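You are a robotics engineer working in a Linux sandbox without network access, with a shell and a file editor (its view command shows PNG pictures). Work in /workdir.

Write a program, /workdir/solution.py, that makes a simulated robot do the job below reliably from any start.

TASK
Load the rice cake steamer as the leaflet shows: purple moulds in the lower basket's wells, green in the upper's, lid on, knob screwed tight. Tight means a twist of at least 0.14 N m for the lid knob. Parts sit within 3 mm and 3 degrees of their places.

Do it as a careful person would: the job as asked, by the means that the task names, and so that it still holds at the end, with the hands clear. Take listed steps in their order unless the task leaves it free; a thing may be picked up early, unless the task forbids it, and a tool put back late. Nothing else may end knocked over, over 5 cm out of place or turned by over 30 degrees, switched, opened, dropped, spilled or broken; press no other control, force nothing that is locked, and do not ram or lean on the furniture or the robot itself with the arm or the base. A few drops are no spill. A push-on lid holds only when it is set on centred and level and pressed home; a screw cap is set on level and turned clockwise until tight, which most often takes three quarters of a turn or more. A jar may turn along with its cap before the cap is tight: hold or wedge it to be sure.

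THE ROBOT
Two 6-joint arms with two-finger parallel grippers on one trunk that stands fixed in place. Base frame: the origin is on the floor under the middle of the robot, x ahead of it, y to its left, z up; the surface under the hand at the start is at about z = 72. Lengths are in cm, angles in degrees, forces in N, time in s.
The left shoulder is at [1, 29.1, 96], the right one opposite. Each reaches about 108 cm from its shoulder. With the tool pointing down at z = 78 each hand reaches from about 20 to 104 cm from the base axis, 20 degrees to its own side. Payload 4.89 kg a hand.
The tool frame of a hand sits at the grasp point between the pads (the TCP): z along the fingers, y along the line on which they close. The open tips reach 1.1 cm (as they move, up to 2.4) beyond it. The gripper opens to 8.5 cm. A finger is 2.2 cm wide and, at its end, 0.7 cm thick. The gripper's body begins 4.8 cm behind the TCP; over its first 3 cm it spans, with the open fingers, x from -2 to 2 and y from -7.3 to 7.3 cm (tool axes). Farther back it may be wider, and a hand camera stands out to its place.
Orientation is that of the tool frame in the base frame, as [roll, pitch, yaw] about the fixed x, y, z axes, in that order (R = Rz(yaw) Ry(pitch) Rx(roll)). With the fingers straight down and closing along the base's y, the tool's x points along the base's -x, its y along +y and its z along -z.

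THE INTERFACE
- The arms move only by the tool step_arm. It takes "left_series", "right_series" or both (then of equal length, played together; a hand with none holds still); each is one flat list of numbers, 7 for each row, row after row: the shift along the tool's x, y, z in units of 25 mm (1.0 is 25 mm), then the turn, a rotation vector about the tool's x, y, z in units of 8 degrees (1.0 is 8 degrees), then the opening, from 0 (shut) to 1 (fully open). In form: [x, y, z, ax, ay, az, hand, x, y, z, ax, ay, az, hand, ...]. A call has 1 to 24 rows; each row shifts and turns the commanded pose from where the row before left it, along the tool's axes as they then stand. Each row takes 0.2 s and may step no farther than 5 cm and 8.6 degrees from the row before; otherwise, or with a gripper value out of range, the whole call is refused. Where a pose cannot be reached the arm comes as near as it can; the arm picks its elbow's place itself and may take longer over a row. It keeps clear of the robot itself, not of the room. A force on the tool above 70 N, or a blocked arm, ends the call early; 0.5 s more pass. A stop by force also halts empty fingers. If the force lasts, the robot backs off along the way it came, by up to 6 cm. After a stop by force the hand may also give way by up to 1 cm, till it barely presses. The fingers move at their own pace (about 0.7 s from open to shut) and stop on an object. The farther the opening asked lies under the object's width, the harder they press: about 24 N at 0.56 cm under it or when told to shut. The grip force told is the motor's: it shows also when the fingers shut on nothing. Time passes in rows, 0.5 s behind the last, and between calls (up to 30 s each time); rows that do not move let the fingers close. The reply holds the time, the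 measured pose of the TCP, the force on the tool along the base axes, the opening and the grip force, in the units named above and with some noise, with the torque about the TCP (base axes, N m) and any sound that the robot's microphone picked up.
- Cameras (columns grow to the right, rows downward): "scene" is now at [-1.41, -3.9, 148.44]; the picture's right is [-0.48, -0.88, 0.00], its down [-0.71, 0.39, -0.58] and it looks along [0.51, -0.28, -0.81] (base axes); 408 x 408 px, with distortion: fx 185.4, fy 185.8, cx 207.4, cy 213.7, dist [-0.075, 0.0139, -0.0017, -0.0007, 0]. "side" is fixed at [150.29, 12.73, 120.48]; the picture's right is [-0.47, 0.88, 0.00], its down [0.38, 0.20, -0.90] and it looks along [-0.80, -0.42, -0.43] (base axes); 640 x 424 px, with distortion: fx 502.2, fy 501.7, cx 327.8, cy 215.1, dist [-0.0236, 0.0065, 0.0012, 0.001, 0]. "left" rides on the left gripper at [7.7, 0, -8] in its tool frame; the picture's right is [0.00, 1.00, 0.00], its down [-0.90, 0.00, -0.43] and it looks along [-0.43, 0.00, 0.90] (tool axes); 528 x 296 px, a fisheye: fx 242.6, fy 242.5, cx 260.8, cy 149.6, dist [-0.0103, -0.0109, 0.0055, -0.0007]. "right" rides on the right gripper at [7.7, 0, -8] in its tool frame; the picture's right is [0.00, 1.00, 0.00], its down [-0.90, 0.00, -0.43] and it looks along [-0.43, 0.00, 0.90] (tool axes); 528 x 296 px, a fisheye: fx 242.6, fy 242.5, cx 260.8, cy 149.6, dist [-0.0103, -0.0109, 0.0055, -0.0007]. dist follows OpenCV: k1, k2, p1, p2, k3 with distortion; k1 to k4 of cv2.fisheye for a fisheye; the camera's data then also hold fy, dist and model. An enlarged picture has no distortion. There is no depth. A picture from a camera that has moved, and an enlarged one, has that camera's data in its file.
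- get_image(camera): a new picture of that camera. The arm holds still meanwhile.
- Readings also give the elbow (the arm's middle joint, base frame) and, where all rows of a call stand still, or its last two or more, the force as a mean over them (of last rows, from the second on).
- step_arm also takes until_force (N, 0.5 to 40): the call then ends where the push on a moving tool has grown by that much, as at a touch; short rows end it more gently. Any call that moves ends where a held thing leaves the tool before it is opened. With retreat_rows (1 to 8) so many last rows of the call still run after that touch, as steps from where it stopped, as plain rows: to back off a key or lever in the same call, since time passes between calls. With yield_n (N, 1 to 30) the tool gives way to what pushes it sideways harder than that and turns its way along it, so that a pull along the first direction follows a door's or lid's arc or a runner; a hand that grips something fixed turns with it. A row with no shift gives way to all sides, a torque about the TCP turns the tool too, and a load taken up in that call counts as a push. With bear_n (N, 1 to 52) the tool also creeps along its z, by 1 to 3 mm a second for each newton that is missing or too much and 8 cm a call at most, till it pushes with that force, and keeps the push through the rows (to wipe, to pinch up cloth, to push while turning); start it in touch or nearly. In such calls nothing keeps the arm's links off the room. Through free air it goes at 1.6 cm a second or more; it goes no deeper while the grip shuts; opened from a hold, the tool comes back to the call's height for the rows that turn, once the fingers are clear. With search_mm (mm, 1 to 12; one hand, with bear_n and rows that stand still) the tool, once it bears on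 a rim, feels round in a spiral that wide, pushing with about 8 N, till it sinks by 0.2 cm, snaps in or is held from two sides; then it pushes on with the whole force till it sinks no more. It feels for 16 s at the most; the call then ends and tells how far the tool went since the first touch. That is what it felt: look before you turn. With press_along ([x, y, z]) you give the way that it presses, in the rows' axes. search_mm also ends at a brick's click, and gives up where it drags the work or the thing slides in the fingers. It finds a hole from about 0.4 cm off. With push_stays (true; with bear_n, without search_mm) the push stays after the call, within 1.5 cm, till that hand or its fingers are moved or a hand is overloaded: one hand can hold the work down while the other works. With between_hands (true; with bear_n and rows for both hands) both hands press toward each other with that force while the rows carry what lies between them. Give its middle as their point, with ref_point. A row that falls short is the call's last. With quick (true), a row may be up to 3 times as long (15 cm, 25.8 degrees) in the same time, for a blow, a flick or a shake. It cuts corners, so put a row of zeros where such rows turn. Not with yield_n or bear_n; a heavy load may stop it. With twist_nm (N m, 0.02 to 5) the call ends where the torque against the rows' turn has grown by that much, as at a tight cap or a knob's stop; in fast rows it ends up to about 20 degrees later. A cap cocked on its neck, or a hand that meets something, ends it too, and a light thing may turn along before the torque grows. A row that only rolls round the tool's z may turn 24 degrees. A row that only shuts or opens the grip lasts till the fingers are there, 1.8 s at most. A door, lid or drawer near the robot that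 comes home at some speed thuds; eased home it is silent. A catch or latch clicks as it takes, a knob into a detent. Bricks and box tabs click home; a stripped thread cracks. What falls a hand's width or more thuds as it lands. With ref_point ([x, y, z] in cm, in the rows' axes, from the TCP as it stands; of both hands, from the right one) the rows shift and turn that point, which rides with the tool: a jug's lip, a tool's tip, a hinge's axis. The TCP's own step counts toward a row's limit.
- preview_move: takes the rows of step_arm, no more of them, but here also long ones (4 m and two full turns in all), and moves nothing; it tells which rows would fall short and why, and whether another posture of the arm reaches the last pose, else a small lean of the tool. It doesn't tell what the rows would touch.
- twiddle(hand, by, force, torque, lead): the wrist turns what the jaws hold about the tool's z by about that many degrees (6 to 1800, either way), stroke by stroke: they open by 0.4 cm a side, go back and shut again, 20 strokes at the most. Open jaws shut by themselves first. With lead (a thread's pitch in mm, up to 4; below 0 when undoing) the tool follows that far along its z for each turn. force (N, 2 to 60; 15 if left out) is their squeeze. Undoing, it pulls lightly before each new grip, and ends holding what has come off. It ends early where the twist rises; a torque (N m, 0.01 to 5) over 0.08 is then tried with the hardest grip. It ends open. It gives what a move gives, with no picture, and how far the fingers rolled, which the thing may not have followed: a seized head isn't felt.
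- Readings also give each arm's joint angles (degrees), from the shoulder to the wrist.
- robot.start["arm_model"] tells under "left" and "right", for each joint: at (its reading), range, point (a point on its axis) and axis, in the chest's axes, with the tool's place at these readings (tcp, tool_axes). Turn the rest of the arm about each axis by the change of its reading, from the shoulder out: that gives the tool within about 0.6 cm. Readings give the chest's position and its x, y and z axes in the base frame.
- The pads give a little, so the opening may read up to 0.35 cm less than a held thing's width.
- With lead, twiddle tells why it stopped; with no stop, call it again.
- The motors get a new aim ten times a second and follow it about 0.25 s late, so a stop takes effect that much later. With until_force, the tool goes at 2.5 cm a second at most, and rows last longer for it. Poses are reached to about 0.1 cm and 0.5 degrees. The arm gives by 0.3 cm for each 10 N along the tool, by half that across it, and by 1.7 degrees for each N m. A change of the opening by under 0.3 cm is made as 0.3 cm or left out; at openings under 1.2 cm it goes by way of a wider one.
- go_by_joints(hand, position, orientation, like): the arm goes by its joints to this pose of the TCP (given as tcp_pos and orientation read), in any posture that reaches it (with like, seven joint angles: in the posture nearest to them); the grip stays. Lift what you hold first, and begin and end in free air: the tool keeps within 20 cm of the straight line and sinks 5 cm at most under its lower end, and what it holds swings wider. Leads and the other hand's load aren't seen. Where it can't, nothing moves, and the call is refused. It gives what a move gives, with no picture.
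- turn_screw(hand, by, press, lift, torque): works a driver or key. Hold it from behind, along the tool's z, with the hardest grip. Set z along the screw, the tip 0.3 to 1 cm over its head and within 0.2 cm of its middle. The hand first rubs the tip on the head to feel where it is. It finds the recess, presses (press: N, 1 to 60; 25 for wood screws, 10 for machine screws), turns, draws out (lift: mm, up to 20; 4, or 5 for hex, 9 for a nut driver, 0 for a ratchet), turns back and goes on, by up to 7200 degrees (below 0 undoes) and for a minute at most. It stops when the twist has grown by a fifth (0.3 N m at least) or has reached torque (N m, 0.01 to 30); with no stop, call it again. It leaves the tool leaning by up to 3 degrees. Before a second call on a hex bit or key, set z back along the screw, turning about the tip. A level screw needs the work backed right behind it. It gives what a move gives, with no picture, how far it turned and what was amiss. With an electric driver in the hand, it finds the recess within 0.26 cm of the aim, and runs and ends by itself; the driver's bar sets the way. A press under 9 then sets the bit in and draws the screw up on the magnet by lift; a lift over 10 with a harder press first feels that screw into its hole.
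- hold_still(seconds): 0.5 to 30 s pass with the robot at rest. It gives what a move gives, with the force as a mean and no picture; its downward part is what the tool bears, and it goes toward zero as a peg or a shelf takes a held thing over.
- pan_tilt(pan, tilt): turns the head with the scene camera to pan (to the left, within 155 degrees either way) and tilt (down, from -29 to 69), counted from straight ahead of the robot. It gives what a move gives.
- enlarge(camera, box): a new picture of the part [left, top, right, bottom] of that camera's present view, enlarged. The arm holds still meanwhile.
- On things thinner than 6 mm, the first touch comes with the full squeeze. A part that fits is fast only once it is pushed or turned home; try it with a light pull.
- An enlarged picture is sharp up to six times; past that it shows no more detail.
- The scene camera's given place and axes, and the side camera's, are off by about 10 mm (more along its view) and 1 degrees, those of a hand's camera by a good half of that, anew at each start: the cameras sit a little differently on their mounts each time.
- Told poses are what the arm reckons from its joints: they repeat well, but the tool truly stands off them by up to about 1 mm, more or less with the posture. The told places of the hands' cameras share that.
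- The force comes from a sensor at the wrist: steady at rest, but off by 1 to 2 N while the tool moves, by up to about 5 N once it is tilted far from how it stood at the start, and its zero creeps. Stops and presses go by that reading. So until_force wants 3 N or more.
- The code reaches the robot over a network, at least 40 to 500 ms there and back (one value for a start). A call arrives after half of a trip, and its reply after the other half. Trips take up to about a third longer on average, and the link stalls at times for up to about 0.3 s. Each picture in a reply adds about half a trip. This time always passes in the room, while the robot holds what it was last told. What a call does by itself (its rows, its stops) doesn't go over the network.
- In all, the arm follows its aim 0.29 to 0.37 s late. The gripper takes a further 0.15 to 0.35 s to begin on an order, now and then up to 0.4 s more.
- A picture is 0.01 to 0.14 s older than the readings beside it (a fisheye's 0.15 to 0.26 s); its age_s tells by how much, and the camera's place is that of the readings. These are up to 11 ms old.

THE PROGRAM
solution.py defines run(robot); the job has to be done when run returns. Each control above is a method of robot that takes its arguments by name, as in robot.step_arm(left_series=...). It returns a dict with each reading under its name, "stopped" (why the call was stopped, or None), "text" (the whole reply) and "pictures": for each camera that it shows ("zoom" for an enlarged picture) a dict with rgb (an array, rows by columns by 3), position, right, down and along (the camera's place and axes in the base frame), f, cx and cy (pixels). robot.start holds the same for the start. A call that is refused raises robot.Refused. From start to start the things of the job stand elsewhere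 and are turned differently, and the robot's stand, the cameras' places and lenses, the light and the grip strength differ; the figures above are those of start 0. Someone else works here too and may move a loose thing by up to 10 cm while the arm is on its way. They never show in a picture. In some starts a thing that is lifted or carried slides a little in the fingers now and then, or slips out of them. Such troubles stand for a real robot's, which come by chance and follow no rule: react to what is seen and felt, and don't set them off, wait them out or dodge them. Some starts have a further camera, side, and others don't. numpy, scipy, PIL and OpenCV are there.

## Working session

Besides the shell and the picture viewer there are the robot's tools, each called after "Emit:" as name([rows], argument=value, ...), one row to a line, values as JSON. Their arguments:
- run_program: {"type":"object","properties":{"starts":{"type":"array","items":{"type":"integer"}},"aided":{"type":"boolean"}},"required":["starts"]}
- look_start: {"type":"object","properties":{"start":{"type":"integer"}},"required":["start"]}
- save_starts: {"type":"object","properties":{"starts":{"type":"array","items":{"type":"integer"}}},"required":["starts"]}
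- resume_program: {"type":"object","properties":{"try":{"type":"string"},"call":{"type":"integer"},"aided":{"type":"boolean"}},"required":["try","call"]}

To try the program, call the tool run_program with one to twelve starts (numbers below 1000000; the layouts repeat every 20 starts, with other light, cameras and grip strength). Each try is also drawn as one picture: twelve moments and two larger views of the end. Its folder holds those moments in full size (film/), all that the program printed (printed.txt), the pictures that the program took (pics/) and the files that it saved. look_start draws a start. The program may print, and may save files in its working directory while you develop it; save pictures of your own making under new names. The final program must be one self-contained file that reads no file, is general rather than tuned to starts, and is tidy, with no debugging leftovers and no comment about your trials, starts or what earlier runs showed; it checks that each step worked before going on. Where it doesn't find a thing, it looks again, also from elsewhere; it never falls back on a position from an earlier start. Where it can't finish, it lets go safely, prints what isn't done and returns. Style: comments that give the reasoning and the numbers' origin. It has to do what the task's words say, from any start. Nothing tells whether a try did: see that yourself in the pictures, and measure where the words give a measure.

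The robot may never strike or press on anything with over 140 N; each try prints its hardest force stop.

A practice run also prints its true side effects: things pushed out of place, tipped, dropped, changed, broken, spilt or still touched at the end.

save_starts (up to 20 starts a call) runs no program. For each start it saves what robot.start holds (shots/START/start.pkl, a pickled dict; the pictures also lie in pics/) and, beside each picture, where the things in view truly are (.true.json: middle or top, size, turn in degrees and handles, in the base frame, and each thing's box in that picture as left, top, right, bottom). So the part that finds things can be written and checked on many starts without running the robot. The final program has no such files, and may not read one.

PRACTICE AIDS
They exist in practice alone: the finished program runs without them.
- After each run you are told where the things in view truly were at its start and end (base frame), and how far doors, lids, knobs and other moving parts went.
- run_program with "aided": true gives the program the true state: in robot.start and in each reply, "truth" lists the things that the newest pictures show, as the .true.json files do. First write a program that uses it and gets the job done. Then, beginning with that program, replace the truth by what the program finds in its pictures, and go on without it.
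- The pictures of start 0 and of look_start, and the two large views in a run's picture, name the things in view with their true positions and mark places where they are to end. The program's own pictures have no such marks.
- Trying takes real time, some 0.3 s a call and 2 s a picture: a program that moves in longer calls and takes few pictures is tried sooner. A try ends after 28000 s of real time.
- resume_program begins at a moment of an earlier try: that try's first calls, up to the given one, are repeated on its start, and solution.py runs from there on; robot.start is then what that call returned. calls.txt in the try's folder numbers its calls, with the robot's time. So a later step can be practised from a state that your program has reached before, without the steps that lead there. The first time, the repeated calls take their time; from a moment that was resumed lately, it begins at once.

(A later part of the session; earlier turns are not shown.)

```bash
cd /workdir; cat src/f_job.py
```

```text
# ---------------------------------------------------------------------------------------------
# The leaflet's steps

TRIES = 8
SIDE = 55.0             # round the stack from its far side; from 45 on a leaning lid is in reach
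STROKE = 280.0          # of the 350 degrees that the last joint can turn
TIGHT = 0.21            # N m: half as much again as the 0.14 asked for
KNOB_SINKS = 1.05       # from the stud's top to where the knob's foot meets the dome


class Job(Handler):
    def __init__(self, robot):
        super().__init__(robot)
        self.steps = [('the lower basket', self.add_cover, 'basket'),
                      ('the purple moulds', self.fill, 'purple'),
                      ('the upper basket', self.add_cover, 'basket'),
                      ('the green moulds', self.fill, 'green'),
                      ('the lid', self.add_cover, 'lid'),
                      ('the knob', self.add_knob)]

    def persist(self, step, *arguments):
        """Try a step till it works; after trouble, the hand is cleared first."""
        for attempt in range(1, TRIES + 1):
            try:
                if attempt > 1:
                    self.clear_hand()
                return step(*arguments)
            except Trouble as trouble:
                if attempt == TRIES:
                    raise Failure(trouble) from trouble
                print(f'Trying again: {trouble}.')

    def fetch_lid(self):
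        """Bring the lid nearer if the forearm could not get down to it over the full stack."""
        room, lid = self.room, self.find('lid')
        room.stack.append(Part('basket', self.cover_seat().raised(1.0)))
        grip = self.choose_grip(lid)
        room.stack.pop()
        if grip is None:
            self.pick(lid)
            # Within 97 cm of the arm's base the lid needs so little lean that the wrist stays high.
            self.set_down(lid.pose.p, reach=(45, 97))

    def swing_in(self, hover):
        """Bring a lid from beyond the stack round to its side. If it fell off the far side of the
        rim, it would lean there with its stud out of the arm's reach."""
        middle = (self.arm.aim * self.held.pose).p - self.top().pose.p
        angle = wrap(bearing(middle) - bearing(self.top().pose.p - ARM_BASE))
        if abs(angle) < SIDE and span(middle) > 2 * PAN_RADIUS:
            aside = hover.raised(2 * PAN_RADIUS + 1, heading(bearing(middle) - angle + SIDE))
            if self.room.room_for(aside, self.hand(), self.room.solids()) > 1.0:
                self.travel(aside)

    def place_cover(self, kind):
        part = self.find_upright(kind)
        located = self.room.stands(part)    # else it has fallen onto the stack, and hides it
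        if located:
            if self.dropped and self.room.stack[-1].kind in COLOURS:    # it may have hit a mould
                self.fill(self.room.stack[-1].kind)
            view = self.locate_stack()
            if self.top().kind == 'pot':    # its rim is a poorer mark than steam holes: look twice
                first = self.top().pose
                self.locate_stack([view])
                second = self.top().pose
                if span(second.p - first.p) < 0.4:
                    self.shift_stack(between(first, second, 9.0, count=2)[0])
        self.pick(part, self.cover_seat() if kind == 'basket' else None)
        for _ in range(3):      # it may slide in the fingers, or the stack may be moved meanwhile
            if kind == 'basket' and not located:    # the camera cannot see past the lid
                self.locate_stack()
            seat = self.spin_for(self.cover_seat(), 4.0) if kind == 'lid' else self.cover_seat()
            hover = (seat * self.held.pose.inverse()).raised(NESTING + 2.5)
            if kind == 'lid':
                self.swing_in(hover)
            self.travel(hover)
            if self.measure_held() and self.seats(seat, NESTING):
                break
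            self.check(self.back_off(3.0))
            located = False
        else:
            raise Trouble(f'the {part} does not sit')
        self.check(self.arm.straight(self.centred(self.arm.aim)))
        seat = self.centred(seat)
        cover = Part(kind, seat)
        self.room.stack.append(cover)
        self.let_go(6.0)
        self.room.stack.pop()
        self.lost.append(cover)         # until it has been seen in its place
        pose = self.refit(self.look_at(seat(HEIGHT[kind] * UP), 20), cover)
        if pose is None or span(pose.p - seat.p) > 0.4 or abs(wrap(pose.yaw - seat.yaw)) > 2.0:
            raise Trouble(f'the {part} is not in its place')
        self.lost.remove(cover)
        self.room.stack.append(Part(kind, pose))

    def add_cover(self, kind):
        """Set a basket or the lid on the stack."""
        if kind == 'basket' and self.top().kind == 'basket':
            self.persist(self.fetch_lid)
        self.persist(self.place_cover, kind)

    def place_mould(self, colour, well):
        self.pick(self.find_upright(colour))
        basket, failed = self.top(), []
        for _ in range(4):
            seat = self.spin_for(Pose(basket.pose(well)), 6.0, failed)
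            self.travel((seat * self.held.pose.inverse()).raised(HEIGHT['basket'] + 1.5))
            pose = self.refit(self.look(), basket)
            if pose is None or span(pose.p - basket.pose.p) > 1.0:
                self.locate_stack()
                continue
            self.shift_stack(pose)
            seat = Pose(basket.pose(well), seat.R)
            if self.measure_held() and self.seats(seat, WELL_DEPTH):
                self.room.stack.append(Part(colour, seat))
                return self.let_go(7.0)
            failed.append(seat)
            self.check(self.back_off(5.0))
        raise Trouble(f'the {self.held} does not sit')

    def check_wells(self, colour):
        """Look into the basket from two sides. Moulds that do not sit are to be taken out again."""
        basket, views = self.top(), []
        self.locate_stack()
        for _ in range(2):
            view = self.look_at(basket.middle, 21, 20, views, 7.5)
            pose = self.refit(view, basket)
            if pose is None:
                raise Trouble('the basket was not seen')
            # Seen against the basket, the moulds are free of the arm's own error.
            view.camera = basket.pose * pose.inverse() * view.camera
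            views.append(view)
        for mould in [part for part in self.room.stack if part.kind == colour]:
            pose, support = fit_edges(views, colour, mould.pose, LOOSE)
            _note('well', pose.p - mould.pose.p, round(pose.tilt, 1), round(support, 2))
            if support < 0.4 or pose.tilt > 6 or np.linalg.norm(pose.p - mould.pose.p) > 0.45:
                print(f'A {mould} does not sit in its well.')
                self.room.stack.remove(mould)
                self.lost.append(mould)

    def empty_wells(self, colour):
        moulds = [part for part in self.room.stack if part.kind == colour]
        return [well for well in WELLS
                if all(span(mould.pose.p - self.top().pose(well)) > 2 for mould in moulds)]

    def fill(self, colour):
        for _ in range(3):
            for well in self.empty_wells(colour):
                self.persist(self.place_mould, colour, well)
            self.persist(self.check_wells, colour)
            if not self.empty_wells(colour):
                self.dropped = False
                return
        raise Failure(f'not every {name(colour)} sits in its well')

    def stud(self):
        """The tip of the lid's stud."""
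        return self.top().pose(HEIGHT['lid'] * UP)

    def wound_back(self):
        """The hand's axes from which a stroke uses the middle of the last joint's range."""
        # The wrist hangs beside the arm's plane, which puts that middle 12 degrees to the right.
        return hand_axes(bearing(self.stud() - ARM_BASE) - 12 + STROKE / 2)

    def start_knob(self):
        """Set the knob on the stud and give it its first stroke."""
        arm, knob = self.arm, self.find_upright('knob')
        self.locate_stack()
        self.pick(knob)
        stud = self.stud()
        seat = upright(stud, bearing(self.wound_back()[:, 1]) - bearing(self.held.pose.R[1]))
        self.travel((seat * self.held.pose.inverse()).raised(1.5))
        if not self.measure_held():
            raise Trouble('the knob was not seen in the hand')
        # It lands on the stud's tip or, with the tip in its bore, on the thread 0.7 cm lower. The
        # thread catches at the lightest touch, so it goes on till it would be 1 cm into the dome.
        if self.lower(seat * self.held.pose.inverse(), 0.3, KNOB_SINKS + 1.0) is None:
            raise Trouble('the stud was not felt under the knob')
        # From here on the knob must not be lifted: the lid would follow.
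        self.held = None
        self.room.stack.append(Part('knob', Pose(stud - KNOB_SINKS * UP)))
        # The hand may lean, so it goes round the stud and presses straight down.
        on_stud = Pose(stud).inverse() * arm.aim
        poses = [upright(stud, -angle) * on_stud for angle in np.arange(8, STROKE + 1, 8)]
        down = [float(value) for value in -UP @ arm.aim.R]
        arm.play(poses, bear_n=8, twist_nm=0.1, press_along=down)
        arm.ease_off(JAWS['knob'].open)
        self.check(self.back_off(4.0))

    def screw_down(self):
        """Turn the knob till it is tight; gives the twist. Pressing keeps the lid from turning."""
        arm, jaws = self.arm, JAWS['knob']
        # The pads are on its head. Stroke by stroke they draw the lid onto the hand's axis.
        grip = self.centred(Pose(self.stud() + 2.5 * UP, self.wound_back()))
        arm.opening = jaws.open
        self.travel(grip.raised(4.0))
        blocked = arm.feel(grip, 0.5, 6.0) is not None
        arm.move([arm.aim])
        for _ in range(9):      # four turns take it home, that is five strokes
            zero = arm.read('torque')[2]
            if blocked or abs(arm.grip(0.0) - jaws.held) > 0.3:
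                self.lost.append(self.room.stack.pop())
                raise Trouble('the knob has not stayed on the stud')
            if arm.roll(STROKE, 14, bear_n=8, twist_nm=0.1):
                break
            arm.ease_off(jaws.release)
            self.check(arm.move(between(arm.aim, grip, 1.0, long_way=True)))
        # The last degrees go in small steps, with the twist read at rest.
        for _ in range(8):
            arm.play([arm.aim * upright((0, 0, 0), 4)] * 3, bear_n=10)
            twist = abs(arm.read('torque')[2] - zero)
            if twist > TIGHT:
                return twist
        raise Trouble('the knob does not get tight')

    def fit_knob(self):
        if self.room.stack[-1].kind == 'knob':      # an earlier try has got it onto the stud
            self.locate_stack()
        else:
            self.start_knob()
        twist = self.screw_down()
        self.arm.ease_off(JAWS['knob'].open)
        self.check(self.back_off(8.0))
        self.locate_stack()
        knob = self.room.stack[-1]
        view = self.look_at(knob.middle, 16, 45, size=3.0)
        pose, support = fit_edges([view], 'knob', knob.pose, DOWNWARD)
        _note('knobfit', pose.p - knob.pose.p, support)
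        if support < 0.4 or pose.p[2] - knob.pose.p[2] > 0.4:
            raise Trouble('the knob is not down on the lid')
        print(f'The knob is tight at {twist:.2f} N m.')

    def add_knob(self):
        self.persist(self.fit_knob)

    def do(self):
        self.persist(self.park_left_arm)
        self.persist(self.survey)
        while self.steps:
            _, step, *arguments = self.steps[0]
            step(*arguments)
            self.steps.pop(0)

    def withdraw(self):
        """Put down or let go of whatever is held, and leave the hand high above the table."""
        try:
            self.clear_hand()
        except Trouble:
            if self.held:       # no free spot: lower it till it rests on what is under it
                self.arm.feel(self.arm.aim.raised(self.room.table - self.arm.aim.p[2]), 0.3)
                self.let_go(8.0)
        self.back_off(max(SURVEY_HEIGHT - self.arm.aim.p[2], 0))


def run(robot):
    job = Job(robot)
    try:
        job.do()
        print('The steamer is loaded and closed.')
    except (Failure, robot.Refused) as failure:
        print(f'Stopped: {failure}. Not done: {", ".join(step[0] for step in job.steps)}.')
    job.withdraw()
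```

```bash
cd /workdir; cat src/e_handler.py
```

```text
# ---------------------------------------------------------------------------------------------
# Taking and setting down

# opening before the grip, opening asked for the grip, width when held, opening to let go
Jaws = namedtuple('Jaws', 'open shut held release')
MOULD_JAWS = Jaws(5.0, 3.2, 3.8, 4.6)       # 0.6 cm under its width is a firm grip, about 24 N
JAWS = {'basket': Jaws(2.6, 0.0, 0.4, 2.0), 'lid': Jaws(2.0, 0.0, 0.58, 2.0),
        'knob': Jaws(4.6, 0.0, 3.23, 4.4), 'purple': MOULD_JAWS, 'green': MOULD_JAWS}
MOST_LEAN = 55      # beyond that the gripper's body meets the table before the fingers do


def grips(part, floor):
    """Ways to hold a part, as (cost, tool pose in the part's frame)."""
    if part.kind == 'basket':
        # Pinch the wall, clear of the handles, with the camera on either side. The pads' middles
        # go 1.45 cm under the rim. Leaning along the wall, the hand reaches a far basket.
        for lean, angle, side in product(range(0, -41, -8), range(0, 360, 10), (90, -90)):
            if 35 < angle % 180 < 145:
                place = (PAN_RADIUS - PAN_WALL / 2) * heading(angle)
                place[2] = HEIGHT['basket'] - 1.45
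                axes = hand_axes(angle + side, lean)
                yield -lean / 4, Pose(place - 0.95 * axes[:, 2], axes)
    elif part.kind == 'lid':
        # Only the stud can be gripped: the fingers' lowest corner goes down to 2 mm over its root.
        # The lid may lie beyond the reach of a plumb hand.
        for lean, yaw in product(range(0, -MOST_LEAN, -4), range(0, 360, 10)):
            axes = hand_axes(yaw, lean)
            corner = axes @ (1.1 * np.sign(lean), 0, FINGERTIP)
            yield -lean / 6, Pose((DOME_TOP + 0.2) * UP - corner, axes)
    else:
        # Pads 1.25 cm down a mould's side hold its rim well and clear the wells' rings. On the
        # knob they cover the head and stay above the shank. A lean gets the hand round the stack,
        # close to the arm's base, and at a part that has fallen over. If that lies hard against
        # something, it may have to be taken by its ends.
        widest, depth = (2.0, 1.65) if part.kind == 'knob' else (2.8, 1.15)
        axis, points = part.pose.R[:, 2], part.points
        for lean, yaw in product(range(-54, MOST_LEAN, 6), range(0, 360, 10)):
            axes = hand_axes(yaw, lean)
            _, across, along = axes.T
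            tool = Pose(part.pose(widest * UP) - depth * along, axes)
            extent = (points - tool.p) @ across
            tool = tool.raised((extent.min() + extent.max()) / 2, across)
            tips = tool(box_corners((-1.1, 1.1), (0,), (FINGERTIP,)))
            lift = max(floor + 0.25 - tips[:, 2].min(), 0)
            cost = angle_between(along, -axis) / 6 + 12 * lift + 25 * min(abs(across @ axis), 0.4)
            yield cost, part.pose.inverse() * tool.raised(lift)


def approach(part):
    """From where a part is approached: the direction, and the distance of the last look.

    From there the camera sees it past the fingers and nearly plumb.
    """
    return 5.0 if part.kind == 'lid' else 8.0, part.pose.R[:, 2] if part.kind in LARGE else UP


class Handler(Scout):
    """Picks parts up and sets them down."""

    def choose_grip(self, part, seat=None):
        """The grip with most room and least lean, or None. With a seat, it has to suit that too."""
        room, top = self.room, self.top()
        hand, solids = hand_balls(JAWS[part.kind].open), room.solids(skip=[part])
        inside = span(part.middle - top.pose.p) < PAN_RADIUS
        floor = top.pose.p[2] + FLOOR + WELL_DEPTH if inside else room.table
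        best, best_score = None, -np.inf
        for cost, grip in sorted(grips(part, floor), key=lambda choice: choice[0]):
            if 1.5 - cost < best_score:
                break
            tool = part.pose * grip
            height, way = approach(part)
            tools = [tool.raised(share * height, way) for share in (0, 0.4, 1)]
            if seat:
                tools += [seat * grip, (seat * grip).raised(4.0)]
            gap = min(room.room_for(pose, hand, solids) for pose in tools)
            score = min(gap, 1.5) - cost - 0.3 * self.turning_cost(tool)
            score -= sum(1 for axes in part.tried if axes[:, 0] @ tool.R[:, 0] > 0.8)
            if gap > 0.2 and score > best_score:
                best, best_score = grip, score
        return best

    def give_up_on(self, part, reason):
        """The part is not as it was thought to be: it has to be looked for anew."""
        self.room.loose.remove(part)
        self.lost.append(part)
        raise Trouble(reason)

    def close_in(self, part, seat):
        """Hover over a part and measure it from there. Gives a grip that has room."""
        room = self.room
        self.arm.opening = JAWS[part.kind].open
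        for _ in range(3):
            grip = self.choose_grip(part, seat)
            if grip is None:
                self.give_up_on(part, f'there is no room to grip the {part}')
            hover = (part.pose * grip).raised(*approach(part))
            self.travel(hover)
            if not room.stands(part):
                return grip     # it has fallen, and has only just been measured
            view = self.look(part.pose(hull(part.kind) * (1 if part.kind in LARGE else (3, 3, 1))))
            pose = self.refit(view, part)
            if pose is None:
                self.give_up_on(part, f'the {part} is not where it was')
            part.pose, part.weight = pose, 9.0
            self.update_room(view)
            change = hover.inverse() * (pose * grip).raised(*approach(part))
            if (np.linalg.norm(change.p) < 2.0 and np.linalg.norm(turn_vector(change.R)) < 10
                    and room.room_for(pose * grip, self.hand(), room.solids(skip=[part])) > 0.1):
                return grip
        raise Trouble(f'things keep moving round the {part}')

    def pick(self, part, seat=None):
        arm, jaws = self.arm, JAWS[part.kind]
        grip = self.close_in(part, seat)
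        tool, (height, way) = part.pose * grip, approach(part)
        part.tried.append(tool.R)
        self.check(arm.straight(tool.raised(height - 3.0, way)))
        if part.kind == 'lid' and part.pose.tilt < 30:      # a steeper one would skid
            # The stud is short: find the dome by touch, then give the pads 2 mm to close over it.
            touch = arm.feel(tool.raised(-1.2, way), 0.2)
            if touch is None or touch > 1.8:
                self.give_up_on(part, 'the lid was not felt where it was seen')
            arm.play([arm.aim.raised(0.2, way)] * 2)
        else:
            touch = arm.feel(tool, 0.5, 6.0)
            if touch is not None and touch > 0.3:
                self.give_up_on(part, f'the fingers met something above the {part}')
            self.check(arm.move([arm.aim]))
        # A fallen part may be caught off its widest place.
        fallen = part.kind not in LARGE and part.askew
        if abs(arm.grip(0.0 if fallen else jaws.shut) - jaws.held) > (1.2 if fallen else 0.25):
            self.give_up_on(part, f'the fingers missed the {part}')
        self.room.loose.remove(part)
        # Closing fingers draw a round part into their middle.
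        in_hand = arm.pose.inverse() * part.pose
        in_hand.p[1] = grip.inverse().p[1]
        self.held, self.held_width = Part(part.kind, in_hand), arm.width
        # A large part that has fallen against the stack would lift it by a handle.
        away = (part.middle - self.top().pose.p) * (1, 1, 0)
        if part.kind in LARGE and PAN_RADIUS < span(away) < PAN_RADIUS + HANDLE_END + 1:
            aside = arm.aim.raised(0.7).raised(2.5, away / span(away))
            if posture(aside):
                self.check(arm.straight(aside, 1.0))
        self.check(self.back_off(4.5, 1.5))

    def measure_held(self):
        """Correct the held part's pose in the hand, where it may have slid."""
        held = self.held
        view = self.look(self.arm.pose(held.points))
        guess = view.tool * held.pose
        if held.kind == 'basket':
            pose, holes, _ = fit_holes(view, guess, LOOSE)
            seen = len(holes) >= 30
        else:
            # Between the pads it can slide along them and swing about the line where they hold
            # it. One camera tells these apart poorly on a small part, so for those a plain slide
            # downward is believed unless the freer fit is clearly better.
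            x, y, z = view.tool.R.T
            lever = np.cross(y, guess.p - guess(HEIGHT[held.kind] * UP)) * np.radians(1)
            freedom = np.array([np.r_[0.3 * x, 0, 0, 0], np.r_[0.05 * y, 0, 0, 0],
                                np.r_[0.3 * z, 0, 0, 0], 2.0 * np.r_[lever, y]])
            pose, support = fit_edges([view], held.kind, guess, freedom, 0.6)
            if held.kind not in LARGE:
                slid = fit_edges([view], held.kind, guess, DOWNWARD, 0.6)
                if slid[1] > 0.7 * support:
                    pose, support = slid
            seen = support > 0.4
        if seen:
            held.pose = view.tool.inverse() * pose
        return seen

    def back_off(self, height, step=2.0):
        """Straight up, as far as the arm reaches."""
        arm = self.arm
        rise = next((dz for dz in np.arange(height, 0, -0.5) if posture(arm.aim.raised(dz))), 0.0)
        return arm.straight(arm.aim.raised(rise), step)

    def let_go(self, clear):
        """Open the fingers and lift them clear."""
        kind, self.held = self.held.kind, None
        self.arm.grip(JAWS[kind].release)
        self.back_off(clear)

    def spin_for(self, seat, hover, failed=()):
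        """The seat of a round part, turned for the hand's room and unlike the seats that failed."""
        hand, solids = hand_balls(JAWS[self.held.kind].release), self.room.solids()
        grip = self.held.pose.inverse()

        def score(pose):
            tool = pose * grip
            gap = min(self.room.room_for(tool.raised(dz), hand, solids) for dz in (0, hover))
            again = sum(abs(wrap(pose.yaw - other.yaw)) < 45 for other in failed)
            return min(gap, 1.0) - 0.2 * self.turning_cost(tool) - 9 * (gap < 0) - 0.5 * again

        return max((upright(seat.p, yaw) for yaw in range(0, 360, 10)), key=score)

    def lower(self, tool, gap, beyond=0.6):
        """Lower the held part to a tool pose, gently over the last `gap` and a little beyond.

        Gives how far above that pose it was felt to land; None if it never did.
        """
        arm = self.arm
        self.check(arm.straight(tool.raised(arm.aim.p[2] - tool.p[2])))
        touch = None
        if arm.aim.p[2] > tool.p[2] + gap + 1.0:
            touch = arm.feel(tool.raised(gap + 0.7), 0.5, 6.0)
        if touch is None:
            touch = arm.feel(tool.raised(-beyond))
        self.check()
        return None if touch is None else arm.pose.p[2] - tool.p[2]

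    def seats(self, seat, gap):
        """Lower the held part into a seat that it enters `gap` above home. True if it sits."""
        height = self.lower(seat * self.held.pose.inverse(), gap)
        # On a rim or a well's ring it would stop 0.5 cm higher or more.
        return height is not None and height < 0.3

    def resting_poses(self, spots):
        """Tool poses that bring the held part onto these spots, as upright as the hand can."""
        held, room = self.held, self.room
        hand, loaded, solids = hand_balls(JAWS[held.kind].release), self.hand(), room.solids()
        axis = held.pose.R[:, 2]
        wanted = np.degrees(np.arctan2(-axis[0], -axis[2]))
        leans = dict.fromkeys(np.clip(wanted, -most, most) for most in (MOST_LEAN, 45, 35, 20))

        def resting(axes, spot):
            points = held.points @ axes.T
            tool = Pose(spot - np.r_[(axes @ held.middle)[:2], points[:, 2].min()], axes)
            # Fingers that reach past a tipped part come down first; it then drops a little.
            tips = tool(box_corners((-1.2, 1.2), (0,), (FINGERTIP,)))
            return tool.raised(max(room.table + 0.3 - tips[:, 2].min(), 0))

        for lean, spot in product(leans, spots):
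            tools = [resting(hand_axes(yaw, lean), spot) for yaw in range(0, 360, 20)]
            for tool in sorted(tools, key=self.turning_cost):
                if all(room.room_for(tool.raised(dz), shape, solids) > 0.3
                       for dz, shape in ((0, hand), (4, hand), (0.6, loaded))):
                    yield tool
                    break

    def set_down(self, near, reach=(45, 85)):
        """Put the held part on a free spot of the table, at a distance from the arm's base."""
        held, room = self.held, self.room
        wanted = 2.0 if held.kind in LARGE else 4.5     # a small part needs room for the fingers
        if held.kind == 'basket':       # it barely fits beside the stack, which may have shifted
            self.locate_stack()

        def cost(spot, margin):
            beyond = not reach[0] < span(spot - ARM_BASE) < reach[1]
            return span(spot - near) + 100 * (beyond + max(wanted - margin, 0))

        places = sorted(room.free_spots(RADIUS[held.kind]), key=lambda place: cost(*place))
        tools = self.resting_poses([spot for spot, _ in places[:240:8]])
        for _ in range(3):
            hover = self.travel_to_any(tool.raised(4.0) for tool in tools)
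            if hover is None:
                break
            height = self.lower(hover.raised(-4.0), 1.0)
            if height is None or height < 1.5:          # more than any slide in the fingers
                self.lost.append(Part(held.kind, self.arm.pose * held.pose))
                return self.let_go(6.0)
            self.check(self.back_off(4.0))
        raise Trouble(f'there is no place to set the {held} down')

    def find_upright(self, kind):
        """A part that is ready to be picked up. One that has fallen is first stood on the table,
        unless it is a basket or the lid that lies nearly level."""
        for _ in range(4):
            part = self.find(kind)
            if self.room.stands(part) or (kind in LARGE and part.pose.tilt < 5):
                return part
            self.pick(part)
            self.set_down(part.middle)
        raise Trouble(f'the {name(kind)} could not be stood up')

    def clear_hand(self):
        """After trouble: put down what is held, or open the fingers, and lift the hand."""
        if self.held:
            self.check(self.back_off(5.0))
            self.set_down(self.arm.aim.p)
        else:
            self.arm.grip(max(self.arm.width + 1.2, 2.0))
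            self.back_off(8.0)
```

```bash
cd /workdir; cat src/d_scout.py
```

```text
# ---------------------------------------------------------------------------------------------
# Looking

WIDE = [113, 0, 409, 296]       # the largest square of the hand camera's picture: 80 degrees
SWEEPS = (0, 9, -7)             # sideways offsets of the lines from which the table is searched
LOOKING_LEANS = (0, 15, -15, 30, -30, -45)
SURVEY_HEIGHT = 108.0           # the hand passes 7 cm over the leaflet, the tallest thing here


class Scout:
    """Moves the hand camera about and keeps the model of the room up to date."""

    def __init__(self, robot):
        self.robot = robot
        self.arm = Arm(robot, 'right')
        self.room = Room()
        self.mount = Pose()         # the camera's errors of place and of colour
        self.gains = None
        self.held = None            # the part in the hand; its pose is then in the tool frame
        self.held_width = 0.0
        self.lost = []              # parts that fell or were not met, at their last known poses
        self.dropped = False        # has anything fallen since the wells were last checked?
        self.lens = robot.start['pictures']['right']
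        self.lens_pose = self.arm.pose.inverse() * camera_pose(self.lens)

    def hand(self):
        """Balls for the hand and what it holds."""
        if self.held is None:
            return hand_balls(self.arm.opening)
        return np.vstack([hand_balls(self.held_width), balls(self.held.points, 0.3)])

    def check(self, stopped=None):
        """After a move: is the part still in the hand, and did the arm get there?"""
        if self.held and abs(self.arm.width - self.held_width) > 0.3:
            fallen = Part(self.held.kind, self.arm.pose * self.held.pose)
            if self.arm.width < max(self.held_width - 1.5, 0.2):
                self.lost.append(fallen)
                self.held, self.dropped = None, True
                raise Trouble(f'the {fallen} slipped from the fingers')
            self.held_width = self.arm.width
            raise Trouble(f'the {fallen} has shifted in the fingers')
        if stopped:
            raise Trouble(f'the arm stopped ({stopped})')

    def travel_to_any(self, goals):
        """Go to the first of some poses that there is a free way to. Gives that pose, or None."""
        for goal in islice(goals, 12):
            way = self.room.route(self.arm.aim, goal, self.hand(), self.held and self.held.pose)
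            if way:
                self.check(self.arm.move(way))
                return goal
        return None

    def travel(self, goal):
        if not self.travel_to_any([goal]):
            raise Trouble('there is no free way for the arm')

    def turning_cost(self, tool):
        """In half turns. The last joint has ends, so it may have to go the long way round."""
        now, then = posture(self.arm.aim), posture(tool)
        roll = abs(then.roll - now.roll) if now and then else 0.0
        return max(np.linalg.norm(turn_vector(tool.R @ self.arm.aim.R.T)), roll) / 180

    def look(self, points=None):
        """A picture: the widest, or one enlarged round some points."""
        box = WIDE
        if points is not None:
            q = (self.arm.pose * self.lens_pose).inverse()(points)
            # In the fisheye, the distance from the middle grows with the angle.
            uv = q[:, :2] * (self.lens['f'] * np.arctan2(span(q), q[:, 2]) / span(q))[:, None]
            uv += (self.lens['cx'], self.lens['cy'])
            size = int(np.clip(np.ptp(uv, axis=0).max() + 30, 100, 296))
            corner = np.clip((uv.min(axis=0) + uv.max(axis=0) - size) / 2,
                             0, np.array(self.lens['rgb'].shape[1::-1]) - size)
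            box = [int(v) for v in (*corner, *(corner + size))]
        picture = self.robot.enlarge(camera='right', box=box)['pictures']['zoom']
        if self.gains is None:
            self.gains = white_balance(picture['rgb'])
        return View(picture, self.arm.pose, self.arm.width, self.mount, self.gains)

    def point_camera(self, point, distance, slant=0.0, earlier=()):
        """Aim the camera at a point from a slant off plumb, and from where no earlier view was."""
        hand, solids = self.hand(), self.room.solids()
        # A held basket hangs to one side of the fingers, and the camera has to look past it.
        past = -1.4 * self.held.pose.p[1] if self.held else 0.0
        choices = []
        for yaw, lean in product(range(0, 360, 30), (0,) if self.held else LOOKING_LEANS):
            # A held part is kept upright.
            axes = turn(yaw * UP) @ self.held.pose.R.T if self.held else hand_axes(yaw, lean)
            # The line of sight runs 15 degrees off the tool's axis, well before the fingers.
            for aside in (0, 7, -7):
                sight = axes @ (-0.27 * distance, past + aside, distance)
                tool = Pose(point - sight - axes @ CAMERA_PLACE, axes)
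                cost = self.turning_cost(tool) + abs(aside) / 5 + abs(lean) / 40
                cost += abs(angle_between(sight, -UP) - max(slant, 15)) / 12
                line = balls(np.linspace(point - 0.2 * sight, point - sight, 9), 1.5)
                cost += 5 * (self.room.clearance(line, solids) < 0)
                for view in earlier:
                    apart = angle_between(sight, point - view.camera.p)
                    cost += max(3 - apart / max(slant / 2, 8), 0)
                choices.append((cost, tool))
        tools = (tool for _, tool in sorted(choices, key=lambda choice: choice[0]))
        if not self.travel_to_any(t for t in tools if self.room.room_for(t, hand, solids) > 2.0):
            raise Trouble('there is no place to look from')

    def look_at(self, point, distance, slant=0.0, earlier=(), size=None):
        """A picture of a point, enlarged to `size` all round it if that is given."""
        self.point_camera(point, distance, slant, earlier)
        return self.look(size and point + size * heading(np.arange(0, 360, 45)))

    # -- getting to know the place --------------------------------------------------------------

    def update_room(self, view):
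        """Strike out loose parts where a view shows bare table, and enter the ones it shows."""
        room = self.room
        for part in list(room.loose):
            # Only its top is sure to show in its own colour, and only from well above.
            top = part.pose(0.8 * HEIGHT[part.kind] * UP)
            if room.stands(part) and angle_between(view.camera.p - top, UP) < 50:
                shown = view.sample('is thing', square_grid(0.5 * RADIUS[part.kind], 0.3) + top)
                if np.isfinite(shown).mean() > 0.8 and np.nanmean(shown) < 0.4:
                    room.loose.remove(part)
        for part in room.stack:
            view.hide(part.points)
        for part in detect(view, room.table):
            if self.plausible(part):
                room.note(part)

    def plausible(self, part):
        """Not a print on the leaflet, a second pot, or a handle taken for the knob."""
        room = self.room
        if room.leaflet is not None:
            x, y, _ = room.leaflet.inverse()(part.pose.p)
            if y < -LEAFLET_DEPTH or (y < 0 and abs(x) < LEAFLET_WIDTH / 2):
                return False
        pans = [other for other in room.loose + room.stack if other.kind in PANS]
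        handles = [pan.pose((x, 0, 0)) for pan in pans for x in (-9.4, 9.4)]
        if part.kind == 'knob' and any(span(handle - part.pose.p) < 2.6 for handle in handles):
            return False
        return not any(part.kind == 'pot' or span(other.pose.p - part.pose.p) < PAN_RADIUS
                       for other in room.stack)

    def nearest(self, kind, point):
        parts = [part for part in self.room.loose if part.kind == kind]
        return min(parts, key=lambda part: span(part.pose.p - point), default=None)

    def park_left_arm(self):
        """The right arm reaches everything, so the left one only makes room."""
        left = Arm(self.robot, 'left')
        high = left.aim.raised(max(SURVEY_HEIGHT - left.aim.p[2], 0))
        aside = Pose((45, 32, high.p[2]), high.R)
        self.check(left.move(between(left.aim, high, 4.5) + between(high, aside, 4.5)))

    def sweep(self, offset):
        """Pictures along the right arm's side of the table, from near to far."""
        self.arm.opening = FULL_OPENING
        for x in (38, 54, 70, 84):
            self.travel(Pose((x, -28 + offset, SURVEY_HEIGHT), hand_axes(0)))
            yield self.look()

    def calibrate(self, basket):
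        """Measure the camera's mount and the table's height on a basket's steam holes.

        Turning about the plumb line shows the mount's sideways error; leaning shows the rest.
        """
        toward = bearing(basket.pose.p - ARM_BASE) - 15
        for _ in range(3):
            sightings = []
            for yaw, lean in ((0, 0), (90, 0), (150, -25), (30, 15), (-70, -25), (-150, 0)):
                hand, solids = self.hand(), self.room.solids()
                # The arm or the leaflet may call for another side or a longer distance.
                turned = (hand_axes(toward + yaw + more, lean) for more in (0, 25, -25, 50, -50))
                tools = (Pose(basket.pose.p - axes @ (CAMERA_PLACE + (-0.3 * d, 0, d)), axes)
                         for axes in turned for d in (22, 27, 33))
                free = (tool for tool in tools if self.room.room_for(tool, hand, solids) > 2.0)
                if not self.travel_to_any(free):
                    continue
                view = self.look()
                self.update_room(view)
                basket = self.nearest('basket', basket.pose.p) or basket
                pose, holes, pixels = fit_holes(view, basket.pose, LOOSE)
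                if len(holes) > 60:
                    sightings.append((view, holes, pixels))
                    seen = pose
            if len(sightings) >= 4:
                mount, pose, misfit = fit_mount(sightings, seen)
                if misfit < 0.12:       # else the basket was moved meanwhile
                    self.mount, self.room.table = mount, pose.p[2]
                    return [view for view, _, _ in sightings]
            toward += 25
        raise Trouble('the hand camera could not be calibrated')

    def survey(self):
        """Find the pot, the leaflet and the loose parts, and calibrate the camera."""
        self.room = room = Room()
        views = []
        for offset in SWEEPS:       # further sweeps only if something is not found
            for view in self.sweep(offset):
                views.append(view)
                self.update_room(view)
            pot = max((part for part in room.loose if part.kind == 'pot'),
                      key=lambda part: part.weight, default=None)
            room.leaflet = pot and find_leaflet(views[-4:], pot.pose)
            if room.leaflet and self.nearest('basket', HUB):
                break
        else:
            raise Trouble('the pot, a basket or the leaflet was not found')
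        views += self.calibrate(self.nearest('basket', HUB))
        room.loose = []
        for view in views:
            view.remount(self.mount)
            self.update_room(view)
        room.leaflet = find_leaflet(views, Pose(np.r_[pot.pose.p[:2], room.table])) or room.leaflet
        room.stack = [self.nearest('pot', pot.pose.p) or pot]
        room.loose = [part for part in room.loose if part.kind != 'pot']
        footprints = np.vstack([part.points[:, :2] for part in room.loose + room.stack])
        room.ground = cv2.convexHull(np.float32(footprints))[:, 0]

    # -- the stack ------------------------------------------------------------------------------

    def top(self):
        """The topmost of pot, baskets and lid."""
        return [part for part in self.room.stack if part.kind in LARGE][-1]

    def refit(self, view, part):
        """A part's pose in a view, from a guess that is close; None if it is not there."""
        if part.kind == 'basket':
            pose, holes, _ = fit_holes(view, part.pose)
            return pose if len(holes) >= 30 else None
        reach = 1.5 if part.kind in LARGE else 0.7
        pose, support = fit_edges([view], part.kind, part.pose, ON_LEVEL, reach)
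        if support < 0.55:
            return None
        if part.kind == 'pot':
            yaw = handle_yaw([view], pose)
            if yaw is None:
                return None
            # Of the handle line's two senses, the one whose odd well (+y) faces the leaflet.
            behind = self.room.leaflet.p - pose.p
            pose = upright(pose.p, yaw + 180 * (heading(yaw + 90) @ behind < 0))
        return pose

    def shift_stack(self, pose):
        """The top part is seen at this pose; what lies under and in it has moved along."""
        top = self.top().pose
        change = upright(pose.p, pose.yaw) * upright(top.p, top.yaw).inverse()
        for part in self.room.stack:
            part.pose = change * part.pose

    def locate_stack(self, earlier=()):
        """Look at the stack from above; if it has been moved, from higher up and other sides."""
        top, views = self.top(), list(earlier)
        rim = EDGES[top.kind][0].height * UP
        for distance in (22, 22, 32, 32, 26):
            view = self.look_at(top.pose(rim), distance, earlier=views[-2:])
            if self.held:
                view.hide(view.tool(self.held.points), 0.3)
            pose = self.refit(view, top)
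            if pose and distance < 30:
                self.shift_stack(pose)
                return view
            views.append(view)
            discs = [place for place, _ in find_discs(view, top.pose(rim)[2])
                     if span(place - top.pose.p) < 13]
            if discs:
                place = min(discs, key=lambda place: span(place - top.pose.p))
                self.shift_stack(Pose(np.r_[place[:2], top.pose.p[2]], top.pose.R))
        raise Trouble('the pot was not found again')

    def cover_seat(self):
        """Where the next basket or the lid belongs: on the top part, its handles over the pot's."""
        top, pot = self.top().pose, self.room.stack[0].pose
        yaw = top.yaw + np.clip(wrap(pot.yaw - top.yaw) / 2, -1, 1)
        return upright(top.p + (HEIGHT[self.top().kind] - NESTING) * UP, yaw)

    def centred(self, pose):
        """A pose shifted by as much as the top part is off the pot's axis.

        A seat has 2 mm of play, which is used to keep the storeys' small errors from adding up.
        """
        offset = np.clip(self.room.stack[0].pose.p - self.top().pose.p, -0.2, 0.2)
        return Pose(pose.p + offset * (1, 1, 0), pose.R)

    # -- parts that are not where they were -----------------------------------------------------

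    def strays(self, view, kind):
        """Patches of a part's colour that no known part explains, as (middle, outline)."""
        room, top = self.room, self.top()
        for part in room.loose + room.stack:
            if FAMILY[part.kind] == FAMILY[kind]:
                for piece in pieces(part.kind):
                    view.hide(part.pose(piece), 0.3)
        wedge = [(x, y, z) for x in (-LEAFLET_WIDTH / 2, LEAFLET_WIDTH / 2)
                 for y, z in ((0, 0), (-LEAFLET_DEPTH, 0), (-LEAFLET_SETBACK, LEAFLET_HEIGHT))]
        view.hide(room.leaflet(wedge), 1.0)
        if kind == 'knob' and top.kind == 'lid':
            view.clear_lid(top)
        found = []
        for outline in find_patches(view, kind, view.camera.p[2] - room.table - 5):
            # It is on the table, unless the line of sight goes into the top of the stack first.
            pixel = (outline.min(axis=0) + outline.max(axis=0)) / 2
            floor, level = top.pose.raised(HEIGHT[top.kind] - NESTING), 0.7 * HEIGHT[kind]
            if span(view.trace_back(pixel, floor, NESTING)) > PAN_RADIUS:
                floor = Pose(room.table * UP)
            elif kind in COLOURS:
                floor = top.pose.raised(FLOOR)
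                if span(view.trace_back(pixel, floor, level)) > PAN_RADIUS - 1:
                    continue        # a mirror image in the basket's wall
            middle = floor(view.trace_back(pixel, floor, level)) - 0.2 * HEIGHT[kind] * UP
            # Farther out it is something beside the table. Only small parts roll far.
            outside = -cv2.pointPolygonTest(room.ground, tuple(map(float, middle[:2])), True)
            if (outside < (3 if kind in LARGE else 15) and span(middle - ARM_BASE) < FARTHEST
                    and fits_size(view, outline, kind, middle)):
                found.append((middle, outline))
        return found

    def nearest_stray(self, view, kind, point, within):
        found = [stray for stray in self.strays(view, kind) if span(stray[0] - point) < within]
        return min(found, key=lambda stray: span(stray[0] - point), default=(None, None))

    def lying_on_stack(self, view, lost):
        """The pose of a basket or lid that has fallen flat onto the stack, else None."""
        seat = self.cover_seat().raised(NESTING / 2)       # between seated and lying on the rim
        if lost.kind not in LARGE or span(lost.pose.p - seat.p) > PAN_RADIUS:
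            return None
        if lost.kind == 'basket':
            guess = upright(np.r_[lost.pose.p[:2], seat.p[2]], lost.pose.yaw)
            pose, holes, _ = fit_holes(view, guess, LOOSE)
            found = len(holes) > 60
        else:
            # The basket's rim is a circle of steel too, so many short fits beat one long one.
            fits = [fit_edges([view], 'lid', seat * Pose(offset), ANY_HEIGHT, 0.6)
                    for offset in square_grid(6.0, 1.0).reshape(-1, 3)]
            pose, support = max(fits, key=lambda fit: fit[1])
            _note('  on stack', pose.p - seat.p, support)
            off_centre = span(pose.p - seat.p) > 1
            found = support > 0.6 and (off_centre or not self.refit(view, self.top()))
        return pose if found and abs(pose.p[2] - seat.p[2]) < 1.5 else None

    def measure_stray(self, kind, middle):
        """A part's pose, however it lies, from its outlines seen from several sides; or None."""
        table, large = self.room.table, kind in LARGE
        sightings, views = [], []
        while len(sightings) < 3 + large and len(views) < 5 + large:
            view = self.look_at(middle, 36 if large else 22, 28, views, None if large else 5.0)
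            views.append(view)
            _, outline = self.nearest_stray(view, kind, middle, 3 + RADIUS[kind])
            if outline is not None:
                sightings.append((view, outline))
        pose = fit_stray(sightings, kind, middle, table) if len(sightings) >= 2 else None
        # Outlines give a small part's tilt to 10 degrees, and it cannot rest at under 45.
        if pose and pose.tilt < (4 if large else 20) and abs(pose.p[2] - table) < 0.5:
            return upright(np.r_[Part(kind, pose).middle[:2], table], pose.yaw)
        return pose

    def track_down(self, lost):
        """Look for a part round its last known place, and enter it in the room again."""
        room, views = self.room, []
        self.arm.opening = FULL_OPENING
        for distance in (32, 36, 42):
            views.append(self.look_at(np.r_[lost.middle[:2], room.table + 5], distance, 0, views))
            pose = self.lying_on_stack(views[-1], lost)
            if pose:
                break
            middle, _ = self.nearest_stray(views[-1], lost.kind, lost.middle, 0.8 * distance)
            if middle is not None:
                pose = self.measure_stray(lost.kind, middle)
                break
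        if pose:
            room.loose.append(Part(lost.kind, pose, 9.0))
            room.loose[-1].tried = lost.tried
        else:       # next to something grey, steel has no outline of its own, but its rim shows
            self.update_room(views[0])

    def find(self, kind):
        """A loose part of this kind: one that has fallen if there is any, else the farthest.

        There is only one lid and one knob, so of those the surest sighting is taken.
        """
        def rank(part):
            merit = part.weight if kind in ('lid', 'knob') else span(part.pose.p - ARM_BASE)
            return not self.room.stands(part), merit

        views = (view for offset in SWEEPS for view in self.sweep(offset))
        while True:
            while self.lost:
                self.track_down(self.lost.pop())
            parts = [part for part in self.room.loose if part.kind == kind]
            if parts:
                return max(parts, key=rank)
            view = next(views, None)
            if view is None:
                raise Trouble(f'no {name(kind)} was found')
            self.lost += [Part(kind, Pose(middle)) for middle, _ in self.strays(view, kind)[:2]]
```

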